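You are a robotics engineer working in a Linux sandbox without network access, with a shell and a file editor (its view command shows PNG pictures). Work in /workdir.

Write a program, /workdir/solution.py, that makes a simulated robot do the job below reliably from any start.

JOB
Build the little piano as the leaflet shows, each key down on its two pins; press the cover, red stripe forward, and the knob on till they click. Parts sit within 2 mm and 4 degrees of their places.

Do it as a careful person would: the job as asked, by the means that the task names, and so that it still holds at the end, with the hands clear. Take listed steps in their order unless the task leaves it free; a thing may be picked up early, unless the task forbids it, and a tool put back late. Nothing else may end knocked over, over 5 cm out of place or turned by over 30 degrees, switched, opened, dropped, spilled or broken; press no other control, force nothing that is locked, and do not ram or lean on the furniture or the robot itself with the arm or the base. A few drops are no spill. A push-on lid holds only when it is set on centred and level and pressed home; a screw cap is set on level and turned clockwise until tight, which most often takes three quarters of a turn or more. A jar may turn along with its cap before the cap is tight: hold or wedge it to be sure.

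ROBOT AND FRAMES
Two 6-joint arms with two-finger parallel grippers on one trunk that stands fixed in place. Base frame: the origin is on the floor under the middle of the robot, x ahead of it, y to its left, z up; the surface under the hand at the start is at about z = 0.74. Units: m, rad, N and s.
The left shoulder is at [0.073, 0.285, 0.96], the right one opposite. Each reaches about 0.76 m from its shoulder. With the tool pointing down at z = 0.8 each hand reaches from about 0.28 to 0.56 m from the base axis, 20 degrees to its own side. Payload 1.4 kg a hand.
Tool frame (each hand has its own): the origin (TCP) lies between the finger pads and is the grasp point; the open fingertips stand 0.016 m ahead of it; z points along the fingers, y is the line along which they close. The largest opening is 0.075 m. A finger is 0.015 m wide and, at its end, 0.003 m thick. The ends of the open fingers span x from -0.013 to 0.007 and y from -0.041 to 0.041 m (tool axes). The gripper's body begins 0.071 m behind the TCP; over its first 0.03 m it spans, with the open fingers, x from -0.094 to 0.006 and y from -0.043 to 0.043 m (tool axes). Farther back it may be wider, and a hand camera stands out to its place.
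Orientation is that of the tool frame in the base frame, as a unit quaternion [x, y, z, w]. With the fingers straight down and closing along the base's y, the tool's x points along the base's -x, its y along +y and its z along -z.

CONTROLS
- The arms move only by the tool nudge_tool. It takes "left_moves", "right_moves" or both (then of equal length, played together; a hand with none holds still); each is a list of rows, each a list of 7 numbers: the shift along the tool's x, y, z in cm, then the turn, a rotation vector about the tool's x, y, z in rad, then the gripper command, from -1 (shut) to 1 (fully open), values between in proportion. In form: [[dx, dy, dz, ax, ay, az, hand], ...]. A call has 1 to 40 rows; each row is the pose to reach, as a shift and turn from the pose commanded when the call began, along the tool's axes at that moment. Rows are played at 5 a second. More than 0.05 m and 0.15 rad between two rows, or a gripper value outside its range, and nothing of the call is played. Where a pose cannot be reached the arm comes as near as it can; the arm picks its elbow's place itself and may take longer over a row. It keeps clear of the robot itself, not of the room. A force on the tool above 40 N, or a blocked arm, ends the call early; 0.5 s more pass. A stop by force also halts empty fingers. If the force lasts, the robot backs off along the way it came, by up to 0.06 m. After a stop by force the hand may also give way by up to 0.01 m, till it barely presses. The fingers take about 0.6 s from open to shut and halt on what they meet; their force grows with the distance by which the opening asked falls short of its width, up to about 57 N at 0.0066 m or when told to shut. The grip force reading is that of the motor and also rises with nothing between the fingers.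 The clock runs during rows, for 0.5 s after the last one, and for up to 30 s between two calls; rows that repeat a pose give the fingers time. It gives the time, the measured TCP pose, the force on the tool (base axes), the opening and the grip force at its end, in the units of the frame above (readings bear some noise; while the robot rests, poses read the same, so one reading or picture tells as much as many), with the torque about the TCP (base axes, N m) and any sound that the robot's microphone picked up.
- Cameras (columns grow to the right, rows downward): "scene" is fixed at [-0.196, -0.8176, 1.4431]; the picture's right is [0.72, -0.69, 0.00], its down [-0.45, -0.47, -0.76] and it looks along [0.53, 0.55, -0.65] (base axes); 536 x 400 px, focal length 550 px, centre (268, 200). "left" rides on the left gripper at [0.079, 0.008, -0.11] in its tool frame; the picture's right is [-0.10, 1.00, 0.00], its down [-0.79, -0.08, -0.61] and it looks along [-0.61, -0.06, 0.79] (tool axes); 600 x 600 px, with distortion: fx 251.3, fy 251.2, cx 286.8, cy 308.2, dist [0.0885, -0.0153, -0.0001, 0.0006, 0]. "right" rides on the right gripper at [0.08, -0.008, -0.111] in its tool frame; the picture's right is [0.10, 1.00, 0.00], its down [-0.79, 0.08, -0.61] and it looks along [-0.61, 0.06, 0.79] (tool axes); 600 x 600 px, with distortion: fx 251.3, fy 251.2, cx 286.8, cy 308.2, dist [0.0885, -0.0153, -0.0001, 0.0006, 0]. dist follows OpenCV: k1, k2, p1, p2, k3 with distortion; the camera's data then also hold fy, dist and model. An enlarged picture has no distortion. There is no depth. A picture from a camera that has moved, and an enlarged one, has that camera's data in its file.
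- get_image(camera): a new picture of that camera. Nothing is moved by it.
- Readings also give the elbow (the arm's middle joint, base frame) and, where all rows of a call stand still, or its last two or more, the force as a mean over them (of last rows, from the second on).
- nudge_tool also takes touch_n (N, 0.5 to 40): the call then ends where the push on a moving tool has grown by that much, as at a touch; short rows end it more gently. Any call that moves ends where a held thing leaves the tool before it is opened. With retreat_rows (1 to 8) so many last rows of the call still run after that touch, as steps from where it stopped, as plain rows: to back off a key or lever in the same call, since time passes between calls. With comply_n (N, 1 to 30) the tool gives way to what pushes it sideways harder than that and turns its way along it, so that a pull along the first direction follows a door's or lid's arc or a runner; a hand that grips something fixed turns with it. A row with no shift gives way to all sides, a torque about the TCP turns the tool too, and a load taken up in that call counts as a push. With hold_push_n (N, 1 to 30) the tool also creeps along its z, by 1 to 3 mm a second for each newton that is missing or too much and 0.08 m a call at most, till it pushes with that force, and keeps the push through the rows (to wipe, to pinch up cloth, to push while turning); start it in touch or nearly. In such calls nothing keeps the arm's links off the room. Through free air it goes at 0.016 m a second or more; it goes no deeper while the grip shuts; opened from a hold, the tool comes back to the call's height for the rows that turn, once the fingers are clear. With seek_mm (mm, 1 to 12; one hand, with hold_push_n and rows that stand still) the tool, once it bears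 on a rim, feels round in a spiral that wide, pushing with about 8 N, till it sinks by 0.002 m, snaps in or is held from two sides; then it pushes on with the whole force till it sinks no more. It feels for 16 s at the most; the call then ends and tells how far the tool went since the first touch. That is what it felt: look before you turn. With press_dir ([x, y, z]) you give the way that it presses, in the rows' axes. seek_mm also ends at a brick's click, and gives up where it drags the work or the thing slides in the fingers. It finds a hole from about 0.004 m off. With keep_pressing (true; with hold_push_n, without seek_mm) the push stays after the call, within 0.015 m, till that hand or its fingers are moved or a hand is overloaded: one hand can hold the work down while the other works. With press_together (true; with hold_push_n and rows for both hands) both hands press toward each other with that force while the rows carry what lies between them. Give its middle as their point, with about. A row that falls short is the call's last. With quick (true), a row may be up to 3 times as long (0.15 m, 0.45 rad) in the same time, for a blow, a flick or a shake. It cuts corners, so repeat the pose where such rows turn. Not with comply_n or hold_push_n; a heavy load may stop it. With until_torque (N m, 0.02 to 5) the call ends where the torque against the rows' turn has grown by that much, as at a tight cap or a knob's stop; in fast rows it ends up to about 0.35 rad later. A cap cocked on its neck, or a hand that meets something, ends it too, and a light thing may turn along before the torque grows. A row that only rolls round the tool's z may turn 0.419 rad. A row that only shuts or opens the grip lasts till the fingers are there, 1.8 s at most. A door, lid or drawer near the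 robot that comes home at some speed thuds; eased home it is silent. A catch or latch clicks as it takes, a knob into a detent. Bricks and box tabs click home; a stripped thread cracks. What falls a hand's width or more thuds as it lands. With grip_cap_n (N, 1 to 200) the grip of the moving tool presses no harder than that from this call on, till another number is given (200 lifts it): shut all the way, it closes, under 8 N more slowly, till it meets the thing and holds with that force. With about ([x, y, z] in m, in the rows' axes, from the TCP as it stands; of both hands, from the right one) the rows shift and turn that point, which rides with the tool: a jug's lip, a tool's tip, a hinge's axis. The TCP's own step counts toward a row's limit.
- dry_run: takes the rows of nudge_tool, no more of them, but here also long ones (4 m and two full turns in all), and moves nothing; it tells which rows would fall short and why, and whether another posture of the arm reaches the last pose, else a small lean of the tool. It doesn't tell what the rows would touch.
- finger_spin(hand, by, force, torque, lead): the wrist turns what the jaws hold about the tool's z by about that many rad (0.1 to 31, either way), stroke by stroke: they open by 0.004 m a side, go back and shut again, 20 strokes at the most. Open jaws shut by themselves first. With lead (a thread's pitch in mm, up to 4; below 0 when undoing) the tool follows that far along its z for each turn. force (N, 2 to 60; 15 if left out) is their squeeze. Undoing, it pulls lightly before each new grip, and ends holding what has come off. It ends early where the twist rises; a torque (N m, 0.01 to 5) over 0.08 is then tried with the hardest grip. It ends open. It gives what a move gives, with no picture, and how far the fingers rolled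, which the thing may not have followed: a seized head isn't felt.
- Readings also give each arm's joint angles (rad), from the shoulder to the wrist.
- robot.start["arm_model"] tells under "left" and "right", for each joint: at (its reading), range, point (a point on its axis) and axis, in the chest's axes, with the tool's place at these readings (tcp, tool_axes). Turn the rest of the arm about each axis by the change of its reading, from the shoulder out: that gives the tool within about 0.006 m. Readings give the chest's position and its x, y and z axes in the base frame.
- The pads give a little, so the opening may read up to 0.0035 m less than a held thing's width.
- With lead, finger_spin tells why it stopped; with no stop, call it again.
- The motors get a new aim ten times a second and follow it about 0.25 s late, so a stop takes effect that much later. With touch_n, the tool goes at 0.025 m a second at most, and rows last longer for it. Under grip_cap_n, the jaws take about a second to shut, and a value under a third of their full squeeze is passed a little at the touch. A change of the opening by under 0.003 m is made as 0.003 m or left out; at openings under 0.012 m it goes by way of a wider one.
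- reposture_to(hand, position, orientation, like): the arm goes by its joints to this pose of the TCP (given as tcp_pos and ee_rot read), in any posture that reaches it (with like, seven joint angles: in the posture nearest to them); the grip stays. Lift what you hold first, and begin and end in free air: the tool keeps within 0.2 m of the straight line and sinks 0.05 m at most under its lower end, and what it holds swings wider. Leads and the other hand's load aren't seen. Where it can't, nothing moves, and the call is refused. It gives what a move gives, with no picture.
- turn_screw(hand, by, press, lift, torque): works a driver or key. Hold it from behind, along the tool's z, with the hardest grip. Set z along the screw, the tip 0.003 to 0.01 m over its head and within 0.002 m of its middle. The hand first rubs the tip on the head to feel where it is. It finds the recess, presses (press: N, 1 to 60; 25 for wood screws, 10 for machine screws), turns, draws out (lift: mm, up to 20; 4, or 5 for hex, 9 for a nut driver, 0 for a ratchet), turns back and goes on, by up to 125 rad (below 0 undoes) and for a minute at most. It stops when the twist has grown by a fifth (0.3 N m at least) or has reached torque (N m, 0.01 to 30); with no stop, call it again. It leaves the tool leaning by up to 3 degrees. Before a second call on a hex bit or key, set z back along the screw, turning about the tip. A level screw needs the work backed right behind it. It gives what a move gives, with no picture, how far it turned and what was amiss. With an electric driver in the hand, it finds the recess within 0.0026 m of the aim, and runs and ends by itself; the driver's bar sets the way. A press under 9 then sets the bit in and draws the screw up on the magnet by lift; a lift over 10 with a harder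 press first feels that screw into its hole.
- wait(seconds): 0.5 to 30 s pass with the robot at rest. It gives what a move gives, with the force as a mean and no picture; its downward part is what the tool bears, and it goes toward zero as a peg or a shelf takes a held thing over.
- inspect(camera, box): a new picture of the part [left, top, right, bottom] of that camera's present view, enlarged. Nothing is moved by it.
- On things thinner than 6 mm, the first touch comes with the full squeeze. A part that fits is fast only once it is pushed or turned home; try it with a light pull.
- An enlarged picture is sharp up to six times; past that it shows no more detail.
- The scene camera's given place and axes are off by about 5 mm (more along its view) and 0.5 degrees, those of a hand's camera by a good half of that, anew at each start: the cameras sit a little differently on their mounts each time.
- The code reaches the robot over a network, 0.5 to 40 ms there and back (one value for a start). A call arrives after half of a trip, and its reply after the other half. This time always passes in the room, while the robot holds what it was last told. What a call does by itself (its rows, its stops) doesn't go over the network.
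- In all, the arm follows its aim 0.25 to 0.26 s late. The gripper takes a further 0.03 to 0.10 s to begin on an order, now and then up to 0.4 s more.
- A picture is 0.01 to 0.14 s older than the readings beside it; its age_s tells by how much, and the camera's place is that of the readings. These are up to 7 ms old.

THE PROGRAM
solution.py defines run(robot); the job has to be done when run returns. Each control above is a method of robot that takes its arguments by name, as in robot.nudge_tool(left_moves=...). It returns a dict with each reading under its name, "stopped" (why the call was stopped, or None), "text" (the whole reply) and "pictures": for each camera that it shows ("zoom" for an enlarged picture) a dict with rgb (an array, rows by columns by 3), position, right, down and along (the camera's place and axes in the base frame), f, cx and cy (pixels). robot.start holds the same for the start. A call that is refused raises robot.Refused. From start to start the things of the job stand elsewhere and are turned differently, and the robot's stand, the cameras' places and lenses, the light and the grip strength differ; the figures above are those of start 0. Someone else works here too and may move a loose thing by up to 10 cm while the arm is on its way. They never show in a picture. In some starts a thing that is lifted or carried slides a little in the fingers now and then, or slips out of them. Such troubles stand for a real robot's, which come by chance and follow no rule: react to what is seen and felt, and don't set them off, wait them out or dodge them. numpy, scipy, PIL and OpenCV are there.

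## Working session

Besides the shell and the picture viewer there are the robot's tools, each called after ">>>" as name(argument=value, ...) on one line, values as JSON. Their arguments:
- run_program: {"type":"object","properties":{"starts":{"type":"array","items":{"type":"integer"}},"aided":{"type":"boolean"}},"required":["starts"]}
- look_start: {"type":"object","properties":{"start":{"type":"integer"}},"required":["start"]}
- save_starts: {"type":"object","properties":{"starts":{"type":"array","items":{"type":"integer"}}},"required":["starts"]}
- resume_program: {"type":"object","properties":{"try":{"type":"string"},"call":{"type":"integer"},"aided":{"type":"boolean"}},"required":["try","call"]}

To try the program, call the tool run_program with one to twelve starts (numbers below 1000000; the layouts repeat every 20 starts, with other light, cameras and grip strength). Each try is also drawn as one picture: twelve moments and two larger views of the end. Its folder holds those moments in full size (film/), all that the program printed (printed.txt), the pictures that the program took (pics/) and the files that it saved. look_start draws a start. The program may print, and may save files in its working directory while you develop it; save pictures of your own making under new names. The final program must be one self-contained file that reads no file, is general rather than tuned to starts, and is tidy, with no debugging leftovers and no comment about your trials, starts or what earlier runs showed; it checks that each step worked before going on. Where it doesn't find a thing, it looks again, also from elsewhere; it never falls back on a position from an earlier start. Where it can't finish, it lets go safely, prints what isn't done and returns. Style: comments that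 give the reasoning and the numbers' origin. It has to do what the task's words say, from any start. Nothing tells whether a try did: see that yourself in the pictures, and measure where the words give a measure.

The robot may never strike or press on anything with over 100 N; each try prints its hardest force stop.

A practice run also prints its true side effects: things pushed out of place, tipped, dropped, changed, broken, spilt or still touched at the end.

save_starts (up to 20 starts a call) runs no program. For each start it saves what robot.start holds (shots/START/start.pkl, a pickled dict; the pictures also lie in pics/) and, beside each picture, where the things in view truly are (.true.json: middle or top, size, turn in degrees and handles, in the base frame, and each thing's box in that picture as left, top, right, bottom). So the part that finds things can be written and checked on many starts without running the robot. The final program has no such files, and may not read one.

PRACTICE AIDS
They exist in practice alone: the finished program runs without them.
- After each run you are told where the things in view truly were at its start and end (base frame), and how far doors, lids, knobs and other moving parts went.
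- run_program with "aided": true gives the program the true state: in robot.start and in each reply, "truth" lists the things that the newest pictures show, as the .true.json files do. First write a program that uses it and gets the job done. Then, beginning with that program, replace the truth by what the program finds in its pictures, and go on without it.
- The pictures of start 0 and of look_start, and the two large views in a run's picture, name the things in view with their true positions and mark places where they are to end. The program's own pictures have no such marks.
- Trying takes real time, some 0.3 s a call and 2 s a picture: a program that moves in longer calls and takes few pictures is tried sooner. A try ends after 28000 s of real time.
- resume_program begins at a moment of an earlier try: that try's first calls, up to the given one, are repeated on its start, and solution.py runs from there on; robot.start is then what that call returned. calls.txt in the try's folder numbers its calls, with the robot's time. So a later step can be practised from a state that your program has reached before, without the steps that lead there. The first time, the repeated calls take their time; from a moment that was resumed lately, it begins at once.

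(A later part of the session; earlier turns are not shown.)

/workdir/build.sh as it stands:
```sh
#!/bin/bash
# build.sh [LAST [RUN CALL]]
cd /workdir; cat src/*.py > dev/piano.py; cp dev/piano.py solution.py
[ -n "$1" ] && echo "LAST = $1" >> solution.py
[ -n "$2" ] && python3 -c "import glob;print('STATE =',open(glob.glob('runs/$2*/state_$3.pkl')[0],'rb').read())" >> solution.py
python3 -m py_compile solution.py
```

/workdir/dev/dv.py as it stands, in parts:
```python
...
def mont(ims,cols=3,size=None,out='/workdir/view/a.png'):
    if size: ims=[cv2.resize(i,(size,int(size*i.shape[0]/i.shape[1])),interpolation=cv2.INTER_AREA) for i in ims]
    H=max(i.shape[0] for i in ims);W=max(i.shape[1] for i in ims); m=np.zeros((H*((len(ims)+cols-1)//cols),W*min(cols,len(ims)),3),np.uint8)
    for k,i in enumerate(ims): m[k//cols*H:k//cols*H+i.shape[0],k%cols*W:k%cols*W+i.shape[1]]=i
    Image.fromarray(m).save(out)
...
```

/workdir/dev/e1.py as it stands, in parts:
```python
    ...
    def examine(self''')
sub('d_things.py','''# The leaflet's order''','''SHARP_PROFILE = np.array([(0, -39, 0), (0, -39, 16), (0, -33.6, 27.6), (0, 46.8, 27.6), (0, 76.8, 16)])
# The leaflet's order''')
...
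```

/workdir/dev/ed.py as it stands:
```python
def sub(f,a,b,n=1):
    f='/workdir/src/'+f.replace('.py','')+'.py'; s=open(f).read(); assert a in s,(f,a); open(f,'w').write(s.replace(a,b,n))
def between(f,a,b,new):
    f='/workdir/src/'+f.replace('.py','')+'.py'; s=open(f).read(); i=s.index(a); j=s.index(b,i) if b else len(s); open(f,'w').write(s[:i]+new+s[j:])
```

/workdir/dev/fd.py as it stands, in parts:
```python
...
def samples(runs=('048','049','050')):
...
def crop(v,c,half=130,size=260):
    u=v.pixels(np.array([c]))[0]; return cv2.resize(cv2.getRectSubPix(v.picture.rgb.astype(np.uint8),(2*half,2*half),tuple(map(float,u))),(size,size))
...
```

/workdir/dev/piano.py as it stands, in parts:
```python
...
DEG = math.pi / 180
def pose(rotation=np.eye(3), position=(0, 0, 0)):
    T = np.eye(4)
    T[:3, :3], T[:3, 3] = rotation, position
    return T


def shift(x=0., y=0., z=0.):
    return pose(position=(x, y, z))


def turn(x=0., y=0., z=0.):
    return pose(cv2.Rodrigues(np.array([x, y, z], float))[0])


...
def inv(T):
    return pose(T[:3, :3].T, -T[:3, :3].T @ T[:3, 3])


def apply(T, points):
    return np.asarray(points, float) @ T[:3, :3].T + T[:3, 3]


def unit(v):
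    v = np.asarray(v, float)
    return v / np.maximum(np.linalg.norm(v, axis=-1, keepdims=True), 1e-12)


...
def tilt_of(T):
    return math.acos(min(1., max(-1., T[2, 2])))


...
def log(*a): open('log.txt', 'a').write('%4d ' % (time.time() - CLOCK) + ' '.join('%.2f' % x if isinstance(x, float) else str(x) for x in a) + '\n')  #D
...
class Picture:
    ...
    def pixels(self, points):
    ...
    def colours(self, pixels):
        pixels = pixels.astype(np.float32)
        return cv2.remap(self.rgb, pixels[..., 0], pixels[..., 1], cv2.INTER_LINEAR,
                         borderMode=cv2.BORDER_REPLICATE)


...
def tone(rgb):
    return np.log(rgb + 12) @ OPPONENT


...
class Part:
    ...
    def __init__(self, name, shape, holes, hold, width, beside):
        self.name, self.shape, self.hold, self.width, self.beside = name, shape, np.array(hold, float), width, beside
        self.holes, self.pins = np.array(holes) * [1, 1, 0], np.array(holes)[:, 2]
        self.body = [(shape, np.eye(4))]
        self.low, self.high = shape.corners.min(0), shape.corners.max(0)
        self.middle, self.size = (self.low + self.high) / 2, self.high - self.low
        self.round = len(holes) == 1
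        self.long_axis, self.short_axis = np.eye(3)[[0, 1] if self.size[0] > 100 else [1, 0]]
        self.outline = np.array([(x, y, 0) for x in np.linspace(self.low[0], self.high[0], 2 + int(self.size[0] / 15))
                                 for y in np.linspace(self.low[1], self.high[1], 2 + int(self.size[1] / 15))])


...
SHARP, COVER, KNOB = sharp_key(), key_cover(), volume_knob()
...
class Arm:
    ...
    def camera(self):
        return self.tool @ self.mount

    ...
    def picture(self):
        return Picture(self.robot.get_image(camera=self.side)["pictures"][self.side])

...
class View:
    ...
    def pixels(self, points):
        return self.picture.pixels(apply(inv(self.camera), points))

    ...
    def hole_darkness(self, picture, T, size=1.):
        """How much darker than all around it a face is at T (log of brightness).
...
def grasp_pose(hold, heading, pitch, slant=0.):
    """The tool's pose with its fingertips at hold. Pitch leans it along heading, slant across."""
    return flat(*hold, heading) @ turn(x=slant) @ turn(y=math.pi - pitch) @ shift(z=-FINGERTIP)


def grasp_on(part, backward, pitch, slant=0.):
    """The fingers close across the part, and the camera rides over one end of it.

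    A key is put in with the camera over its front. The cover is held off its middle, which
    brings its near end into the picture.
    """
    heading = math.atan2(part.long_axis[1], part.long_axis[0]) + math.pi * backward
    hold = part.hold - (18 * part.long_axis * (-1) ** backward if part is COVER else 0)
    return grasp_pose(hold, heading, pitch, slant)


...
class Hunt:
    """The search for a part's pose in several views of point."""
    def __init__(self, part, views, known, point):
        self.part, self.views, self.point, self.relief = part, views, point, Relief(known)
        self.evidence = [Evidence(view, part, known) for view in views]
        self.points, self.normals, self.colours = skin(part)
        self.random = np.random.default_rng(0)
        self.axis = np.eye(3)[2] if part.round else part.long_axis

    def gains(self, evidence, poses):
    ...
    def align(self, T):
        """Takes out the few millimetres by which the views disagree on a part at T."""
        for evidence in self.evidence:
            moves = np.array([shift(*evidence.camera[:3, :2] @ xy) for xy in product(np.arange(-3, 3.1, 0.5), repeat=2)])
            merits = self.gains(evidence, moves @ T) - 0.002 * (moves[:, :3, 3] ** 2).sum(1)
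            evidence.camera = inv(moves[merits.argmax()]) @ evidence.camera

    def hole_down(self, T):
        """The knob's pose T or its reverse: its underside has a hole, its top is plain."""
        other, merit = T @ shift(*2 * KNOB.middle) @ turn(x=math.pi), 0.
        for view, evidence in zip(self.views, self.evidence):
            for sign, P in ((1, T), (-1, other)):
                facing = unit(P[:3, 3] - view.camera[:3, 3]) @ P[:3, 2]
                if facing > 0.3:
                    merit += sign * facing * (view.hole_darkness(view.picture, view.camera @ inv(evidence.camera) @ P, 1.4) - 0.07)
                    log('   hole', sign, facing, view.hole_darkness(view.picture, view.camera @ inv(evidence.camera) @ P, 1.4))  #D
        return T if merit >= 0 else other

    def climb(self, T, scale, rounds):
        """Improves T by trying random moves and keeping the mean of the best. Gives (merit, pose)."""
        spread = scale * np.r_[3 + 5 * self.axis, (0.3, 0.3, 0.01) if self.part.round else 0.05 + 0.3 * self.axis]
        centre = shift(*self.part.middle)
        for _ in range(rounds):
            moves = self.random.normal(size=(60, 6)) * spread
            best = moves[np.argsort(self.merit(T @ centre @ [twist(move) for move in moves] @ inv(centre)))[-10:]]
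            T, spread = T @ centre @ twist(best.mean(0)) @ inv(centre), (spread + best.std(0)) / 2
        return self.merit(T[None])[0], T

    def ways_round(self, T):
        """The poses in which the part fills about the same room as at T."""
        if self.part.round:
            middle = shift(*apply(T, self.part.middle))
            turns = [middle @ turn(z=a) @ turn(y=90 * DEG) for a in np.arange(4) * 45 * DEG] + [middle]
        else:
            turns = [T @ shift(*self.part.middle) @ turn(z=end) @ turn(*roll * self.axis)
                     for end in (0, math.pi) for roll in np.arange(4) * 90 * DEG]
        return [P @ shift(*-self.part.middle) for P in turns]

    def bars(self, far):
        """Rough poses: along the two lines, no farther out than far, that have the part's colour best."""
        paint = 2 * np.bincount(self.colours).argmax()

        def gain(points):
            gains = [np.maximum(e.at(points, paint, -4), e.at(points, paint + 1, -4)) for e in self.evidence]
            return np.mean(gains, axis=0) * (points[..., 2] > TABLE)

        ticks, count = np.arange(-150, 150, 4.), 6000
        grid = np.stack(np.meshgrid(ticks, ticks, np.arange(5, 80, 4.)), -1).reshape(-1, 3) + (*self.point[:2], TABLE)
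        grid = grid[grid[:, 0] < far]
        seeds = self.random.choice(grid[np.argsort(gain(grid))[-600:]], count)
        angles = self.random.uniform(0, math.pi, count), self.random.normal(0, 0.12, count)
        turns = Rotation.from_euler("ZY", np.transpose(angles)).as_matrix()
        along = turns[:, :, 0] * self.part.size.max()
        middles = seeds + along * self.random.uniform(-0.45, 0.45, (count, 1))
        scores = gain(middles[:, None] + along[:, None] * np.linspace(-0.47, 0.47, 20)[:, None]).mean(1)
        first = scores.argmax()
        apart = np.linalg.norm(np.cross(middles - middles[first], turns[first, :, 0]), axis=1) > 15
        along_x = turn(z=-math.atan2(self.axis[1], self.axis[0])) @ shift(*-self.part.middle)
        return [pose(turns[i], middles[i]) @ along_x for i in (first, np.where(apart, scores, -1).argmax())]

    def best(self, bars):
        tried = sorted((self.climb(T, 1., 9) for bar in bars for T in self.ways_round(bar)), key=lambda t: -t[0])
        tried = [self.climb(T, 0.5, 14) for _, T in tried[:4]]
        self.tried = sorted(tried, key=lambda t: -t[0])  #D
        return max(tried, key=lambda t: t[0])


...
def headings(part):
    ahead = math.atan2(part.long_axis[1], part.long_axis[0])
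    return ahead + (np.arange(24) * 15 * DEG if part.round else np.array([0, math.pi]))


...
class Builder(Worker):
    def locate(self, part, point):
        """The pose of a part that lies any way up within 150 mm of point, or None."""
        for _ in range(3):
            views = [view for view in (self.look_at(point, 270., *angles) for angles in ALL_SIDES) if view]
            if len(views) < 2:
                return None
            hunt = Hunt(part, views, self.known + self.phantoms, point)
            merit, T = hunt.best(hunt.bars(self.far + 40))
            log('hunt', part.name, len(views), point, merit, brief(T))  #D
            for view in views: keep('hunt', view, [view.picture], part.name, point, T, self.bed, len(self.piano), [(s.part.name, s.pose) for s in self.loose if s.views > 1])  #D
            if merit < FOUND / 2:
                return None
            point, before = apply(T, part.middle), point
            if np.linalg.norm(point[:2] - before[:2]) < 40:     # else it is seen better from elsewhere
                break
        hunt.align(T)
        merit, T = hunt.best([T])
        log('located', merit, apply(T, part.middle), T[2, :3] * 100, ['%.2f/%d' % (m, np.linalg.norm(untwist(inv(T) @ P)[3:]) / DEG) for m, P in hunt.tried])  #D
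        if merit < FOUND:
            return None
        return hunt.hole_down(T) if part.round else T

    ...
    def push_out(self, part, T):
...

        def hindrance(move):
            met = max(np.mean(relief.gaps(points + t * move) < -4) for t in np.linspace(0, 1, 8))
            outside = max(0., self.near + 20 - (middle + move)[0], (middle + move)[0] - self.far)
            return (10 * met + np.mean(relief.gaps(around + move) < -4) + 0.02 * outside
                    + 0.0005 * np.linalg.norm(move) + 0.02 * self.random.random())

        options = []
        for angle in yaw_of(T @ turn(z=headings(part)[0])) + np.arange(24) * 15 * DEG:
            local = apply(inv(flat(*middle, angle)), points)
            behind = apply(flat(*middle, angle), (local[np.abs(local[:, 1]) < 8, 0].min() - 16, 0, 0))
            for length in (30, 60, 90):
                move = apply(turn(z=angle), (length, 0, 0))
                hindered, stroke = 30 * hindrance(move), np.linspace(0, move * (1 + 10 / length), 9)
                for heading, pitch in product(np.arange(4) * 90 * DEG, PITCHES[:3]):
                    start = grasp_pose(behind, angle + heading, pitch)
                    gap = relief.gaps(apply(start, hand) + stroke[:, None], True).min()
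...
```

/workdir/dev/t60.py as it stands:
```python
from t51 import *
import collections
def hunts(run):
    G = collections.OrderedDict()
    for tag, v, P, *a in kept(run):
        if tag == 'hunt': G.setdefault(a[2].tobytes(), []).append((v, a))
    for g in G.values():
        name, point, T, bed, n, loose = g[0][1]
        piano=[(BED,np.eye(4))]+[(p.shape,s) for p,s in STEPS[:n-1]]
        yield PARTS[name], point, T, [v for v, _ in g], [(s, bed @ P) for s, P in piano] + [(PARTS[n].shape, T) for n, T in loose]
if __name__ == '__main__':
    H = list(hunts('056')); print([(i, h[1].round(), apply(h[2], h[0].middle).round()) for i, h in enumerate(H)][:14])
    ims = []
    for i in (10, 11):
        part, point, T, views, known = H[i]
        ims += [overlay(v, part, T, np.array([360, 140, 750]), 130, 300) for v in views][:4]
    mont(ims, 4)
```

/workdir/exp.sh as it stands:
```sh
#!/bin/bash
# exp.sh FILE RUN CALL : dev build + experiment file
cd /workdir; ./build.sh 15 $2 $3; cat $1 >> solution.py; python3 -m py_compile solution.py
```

```bash
cd /workdir/dev; cat > t65.py <<'EOF'
from t60 import *
def widths(view, middle):
    ray = unit(middle - view.camera[:3, 3]); u = unit(np.cross(ray, view.camera[:3, 1])); v = np.cross(ray, u)
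    x, y = np.meshgrid(*[np.arange(-22, 22.1, 0.5)] * 2)
    tones = tone(view.picture.colours(view.pixels(middle + x[..., None] * u + y[..., None] * v)))[..., 1:]
    inner, outer = (np.median(tones[m], axis=0) for m in (np.hypot(x, y) < 6, np.hypot(x, y) > 18))
    mask = np.linalg.norm(tones - inner, axis=2) < 0.5 * np.linalg.norm(outer - inner)
    labels = cv2.connectedComponents(cv2.morphologyEx(mask.astype(np.uint8), cv2.MORPH_OPEN, np.ones((7, 7))))[1]
    mask = labels == np.bincount(labels[np.hypot(x, y) < 8], minlength=2)[1:].argmax() + 1
    ways = np.array([math.cos(a) * u + math.sin(a) * v for a in np.arange(12) * 15 * DEG])
    pts = x[mask][:, None] * u + y[mask][:, None] * v
    return ways, np.ptp(pts @ ways.T, axis=0) if mask.any() else np.zeros(12), (tones * 0 + 0).sum(2) + mask
ims = []
for run in ('060', '061', '062'):
  for n, (part, point, T, views, known) in enumerate(hunts(run)):
    if part is not KNOB or n > 12: continue
    m = apply(T, KNOB.middle); W = [widths(v, m) for v in views]
    axes = Rotation.random(3000, 0).as_matrix()[:, :, 2]; axes *= np.sign(axes[:, 2:])
    cost = 0
    for ways, w, _ in W:
        c = np.abs(axes @ ways.T); e = w - (22.8 * np.sqrt(1 - c * c) + 17 * c); e -= e.mean(1, keepdims=True)
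        cost = cost + np.minimum((e ** 2).mean(1), 6)
    a = axes[cost.argmin()]; print(run, n, m.round(), 'hunt tilt', round(tilt_of(T) / DEG), 'axis tilt', round(math.degrees(math.acos(a[2]))), 'az', round(math.degrees(math.atan2(a[1], a[0])) % 180), cost.min().round(1), cost[axes[:, 2] > 0.97].min().round(1))
    if len(ims) < 40: ims += ([np.hstack([crop(v, m, 22, 89), np.dstack([255 * w[2]] * 3).astype(np.uint8)]) for v, w in zip(views, W)] + [np.zeros((89, 178, 3), np.uint8)] * 5)[:5]
mont(ims, 5)
EOF
python3 t65.py
```

```text
060 1 [463. 161. 750.] hunt tilt 95 axis tilt 4 az 159 3.4 3.4
060 2 [459. 161. 751.] hunt tilt 10 axis tilt 5 az 50 1.5 1.5
061 2 [375. -34. 792.] hunt tilt 93 axis tilt 89 az 150 2.2 11.0
061 3 [361.  65. 752.] hunt tilt 173 axis tilt 5 az 50 1.6 1.6
062 3 [459. 174. 753.] hunt tilt 39 axis tilt 89 az 69 3.0 10.4
062 4 [457. 170. 753.] hunt tilt 10 axis tilt 84 az 164 2.8 10.3
062 5 [458. 170. 753.] hunt tilt 17 axis tilt 84 az 164 2.7 10.8
062 6 [458. 174. 754.] hunt tilt 68 axis tilt 77 az 176 4.0 11.9
062 7 [457. 183. 754.] hunt tilt 59 axis tilt 88 az 15 3.7 15.8
062 8 [453. 193. 752.] hunt tilt 157 axis tilt 88 az 30 3.5 16.0
062 9 [463. 192. 753.] hunt tilt 17 axis tilt 86 az 44 3.4 13.1
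062 10 [456. 192. 753.] hunt tilt 22 axis tilt 83 az 151 2.2 8.7
062 11 [455. 189. 753.] hunt tilt 34 axis tilt 85 az 135 3.8 12.6
062 12 [463. 197. 753.] hunt tilt 43 axis tilt 88 az 116 3.1 12.0
```

View /workdir/view/a.png

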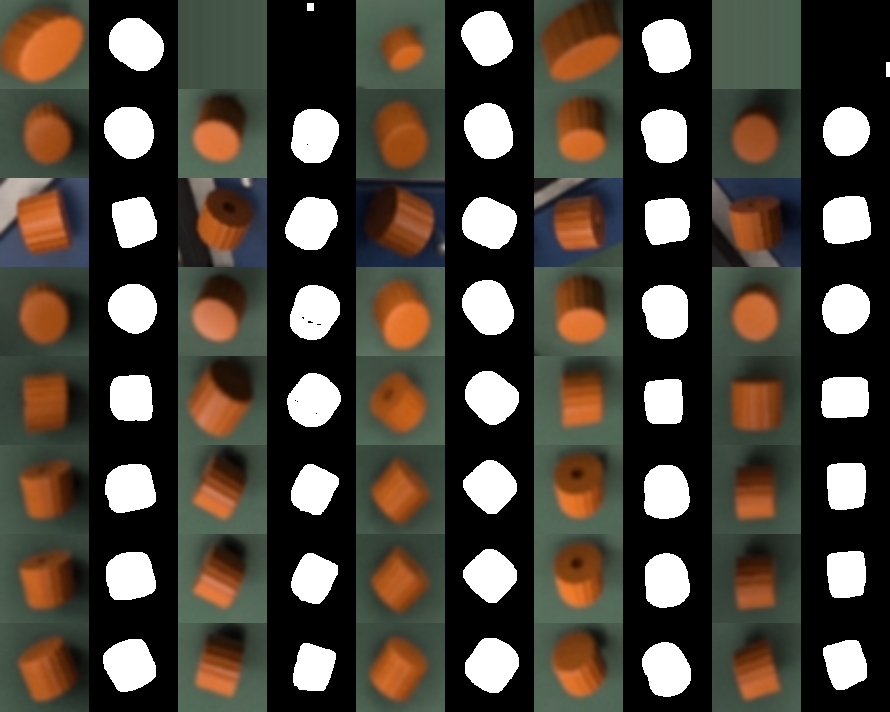

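```bash
cd /workdir/dev; python3 - <<'EOF'
from ed import *
between('j_fallen', "    def hole_down(self", "    def climb(", '''    def knob_axis(self, middle):
        """The knob fills about the same room any way up, but its outline's widths tell its axis."""
        x, y = np.meshgrid(*[np.arange(-22, 22.1, 0.5)] * 2)
        axes, misfits, r = Rotation.random(3000, self.random).as_matrix(), 0., np.hypot(x, y)
        for view in self.views:
            sight = pose(view.camera[:3, :3], middle)
            ray = unit(apply(inv(view.camera), middle))
            sight = sight @ turn(-ray[1], ray[0])
            hues = tone(view.picture.colours(view.pixels(apply(sight, np.dstack([x, y, 0 * x])))))[..., 1:]
            inner, outer = np.median(hues[r < 6], axis=0), np.median(hues[r > 18], axis=0)
            alike = np.linalg.norm(hues - inner, axis=2) < np.linalg.norm(outer - inner) / 2
            knob = (cv2.morphologyEx(alike.astype(np.uint8), cv2.MORPH_OPEN, np.ones((7, 7))) > 0) & (r < 18) | (r < 1)
            ways = np.array([(math.cos(a), math.sin(a), 0) for a in np.arange(12) * 15 * DEG])
            along = np.abs(axes[:, :, 2] @ sight[:3, :3] @ ways.T)
            widths = KNOB.width * np.sqrt(1 - along ** 2) + KNOB.size[2] * along
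            misfits += np.minimum(np.var(np.ptp(np.c_[x[knob], y[knob]] @ ways[:, :2].T, axis=0) - widths, axis=1), 6)
        return axes[misfits.argmin()]

    def knob_pose(self, middle):
        """Of the two ways along that axis, the one that has the hole in the underside."""
        centre, merit = pose(self.knob_axis(middle), middle), 0.
        poses = [centre @ turn(x=angle) @ shift(*-KNOB.middle) for angle in (0, math.pi)]
        for (view, evidence), (sign, T) in product(zip(self.views, self.evidence), zip((1, -1), poses)):
            facing = unit(T[:3, 3] - view.camera[:3, 3]) @ T[:3, 2]
            if facing > 0.3:
                merit += sign * facing * (view.hole_darkness(view.picture, view.camera @ inv(evidence.camera) @ T, 1.4) - 0.07)
        log('   hole', merit)  #D
        return poses[int(merit < 0)]

''')
sub('j_fallen', '''        if self.part.round:
            middle = shift(*apply(T, self.part.middle))
            turns = [middle @ turn(z=a) @ turn(y=90 * DEG) for a in np.arange(4) * 45 * DEG] + [middle]
        else:
            turns = [T @ shift(*self.part.middle) @ turn(z=end) @ turn(*roll * self.axis)
                     for end in (0, math.pi) for roll in np.arange(4) * 90 * DEG]
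        return [P @ shift(*-self.part.middle) for P in turns]
''', '''        centre = shift(*self.part.middle)
        return [T @ centre @ turn(z=end) @ turn(*roll * self.part.long_axis) @ inv(centre)
                for end in (0, math.pi) for roll in np.arange(4) * 90 * DEG]
''')
sub('j_fallen', "        self.axis = np.eye(3)[2] if part.round else part.long_axis\n", "")
sub('j_fallen', "spread = scale * np.r_[3 + 5 * self.axis, (0.3, 0.3, 0.01) if self.part.round else 0.05 + 0.3 * self.axis]", "spread = scale * np.r_[3 + 5 * self.part.long_axis, 0.05 + 0.3 * self.part.long_axis]")
sub('j_fallen', "turn(z=-math.atan2(self.axis[1], self.axis[0]))", "turn(z=-self.part.heading)")
sub('k_build', "return hunt.hole_down(T) if part.round else T", "return hunt.knob_pose(apply(T, part.middle)) if part.round else T")
sub('d_things', "        self.outline = np.array([(x, y, 0) for x in np.linspace(self.low[0]", "        self.heading = math.atan2(self.long_axis[1], self.long_axis[0])\n        self.outline = np.array([(x, y, 0) for x in np.linspace(self.low[0]")
sub('h_plan', '''    heading = math.atan2(part.long_axis[1], part.long_axis[0]) + math.pi * backward
''', '')
sub('h_plan', "    return grasp_pose(hold, heading, pitch, slant)", "    return grasp_pose(hold, part.heading + math.pi * backward, pitch, slant)")
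sub('k_build', '''    ahead = math.atan2(part.long_axis[1], part.long_axis[0])
    return ahead + (''', "    return part.heading + (")
sub('k_build', "turn(z=headings(part)[0])", "turn(z=part.heading)")
EOF
cd ..; ./build.sh; cd dev; cat > t66.py <<'EOF'
from t60 import *
import piano
piano.log = lambda *a: print(*[round(x, 2) if isinstance(x, float) else x for x in a], end=' ')
def one(tag, part, point, views, known):
    h = Hunt(part, views, known, point); s, T = h.best(h.bars(560)); h.align(T); s, T = h.best([T]); m = apply(T, KNOB.middle); T = h.knob_pose(m)
    print(tag, m.round(), round(s, 2), T[:3, 2].round(2))
for run in ('060', '061', '062'):
  for n, (part, point, T, views, known) in enumerate(hunts(run)):
    if part is KNOB and n < 9: one((run, n), part, point, views, known)
for run, k, part, point, t, views, pn, loose in samples():
    if part is KNOB: one((run, t['tilt']), part, point, views, pn + loose)
EOF
python3 t66.py
```

```text
   hole -0.27 ('060', 1) [463. 161. 751.] 0.18 [-0.01  0.02  1.  ]
   hole -0.28 ('060', 2) [459. 161. 751.] 0.78 [0.03 0.1  0.99]
   hole 0.31 ('061', 2) [375. -34. 792.] 0.77 [ 0.87 -0.49  0.02]
   hole -0.29 ('061', 3) [361.  64. 752.] 0.78 [0.03 0.1  0.99]
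   hole 0.1 ('062', 3) [460. 174. 752.] 0.75 [ 0.33  0.94 -0.01]
   hole 0.37 ('062', 4) [457. 170. 752.] 0.74 [ 0.94 -0.29 -0.14]
   hole -0.36 ('062', 5) [458. 170. 752.] 0.73 [ 0.97 -0.24 -0.09]
   hole 0.12 ('062', 6) [458. 174. 752.] 0.73 [-0.99  0.02  0.15]
   hole -0.08 ('062', 7) [457. 183. 752.] 0.73 [-0.96 -0.29  0.01]
   hole 0.08 ('062', 8) [453. 193. 753.] 0.73 [-0.87 -0.5   0.03]
   hole -0.26 ('048', 89) [425. 300. 753.] 0.73 [ 0.93 -0.36 -0.09]
   hole -0.22 ('049', 89) [295. 166. 753.] 0.81 [ 0.22 -0.35  0.91]
   hole 0.05 ('050', 89) [377. 250. 754.] 0.74 [-1.   -0.07  0.06]
```

```bash
cd /workdir; (cat dev/xe.py; echo "SEED=8; LAST=15; TILT=1.0") > /tmp/x.py; ./exp.sh /tmp/x.py 062_start36 701
```

```text
(no output)
```

>>> resume_program(try="062_start36", call=701, aided=true)

```text
start 36: the program ran to its end; ended at 1320 s after 74 calls; force stops 0; side effects: none; picture: runs/063_start36/film.png
truly, at the start (base frame, m): key bed middle [0.439, -0.143, 0.765], turned 178.0 degrees; c note key middle [0.37, 0.138, 0.752], turned -1.0 degrees; d note key middle [0.578, 0.138, 0.752], turned 1.0 degrees; sharp key middle [0.462, -0.39, 0.758], turned -89.0 degrees; e note key middle [0.318, 0.138, 0.752], turned 1.0 degrees; f note key middle [0.474, 0.138, 0.752], turned 2.0 degrees; sharp key middle [0.464, -0.435, 0.758], turned -88.0 degrees; g note key middle [0.422, 0.138, 0.752], turned 0.0 degrees; sharp key middle [0.465, -0.481, 0.758], turned -90.0 degrees; a note key middle [0.526, 0.138, 0.752], turned -1.0 degrees; sharp key middle [0.359, -0.527, 0.758], turned -81.0 degrees; b note key middle [0.315, -0.421, 0.752], turned -179.0 degrees; top c note key middle [0.367, -0.419, 0.752], turned -177.0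 degrees; key cover middle [0.576, -0.431, 0.754], turned -88.0 degrees; volume knob middle [0.529, 0.27, 0.753], turned 59.0 degrees; beige key tray middle [0.449, -0.436, 0.746], turned -88.0 degrees
truly, at the end (base frame, m): key bed middle [0.379, -0.107, 0.765], turned -88.0 degrees; c note key middle [0.37, -0.041, 0.767], turned -87.0 degrees; sharp key middle [0.396, -0.078, 0.773], turned -88.0 degrees; d note key middle [0.371, -0.065, 0.767], turned -88.0 degrees; sharp key middle [0.4, -0.173, 0.773], turned -88.0 degrees; e note key middle [0.372, -0.088, 0.767], turned -88.0 degrees; f note key middle [0.373, -0.112, 0.767], turned -88.0 degrees; sharp key middle [0.398, -0.119, 0.773], turned -88.0 degrees; g note key middle [0.374, -0.135, 0.767], turned -88.0 degrees; sharp key middle [0.395, -0.05, 0.773], turned -88.0 degrees; a note key middle [0.374, -0.159, 0.767], turned -88.0 degrees; sharp key middle [0.399, -0.146, 0.773], turned -88.0 degrees; b note key middle [0.376, -0.182, 0.767], turned -88.0 degrees; top c note key middle [0.377, -0.206, 0.767], turned -88.0 degrees; key cover middle [0.491, -0.057, 0.757], turned -88.0 degrees; volume knob middle [0.356, -0.007, 0.788], turned -50.0 degrees
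built
```

```bash
cd /workdir; python3 dev/lr.py 063 | cut -c1-1500
```

```text
== 063_start36
h0.71 L 0.75 [453 139 752] T (([456, 153, 755]), 89, -5.0) found (92, 176) | H 4.22 right [0 330 -55] grip 21.20 set h0.77 L 0.78 [372 138 752] T (([377, 149, 753]), 0, -77.0) found (6, -140) | ss P 
```

```bash
cd /workdir; ./build.sh; rm -rf /tmp/src_064; cp -r src /tmp/src_064
```

```text
(no output)
```

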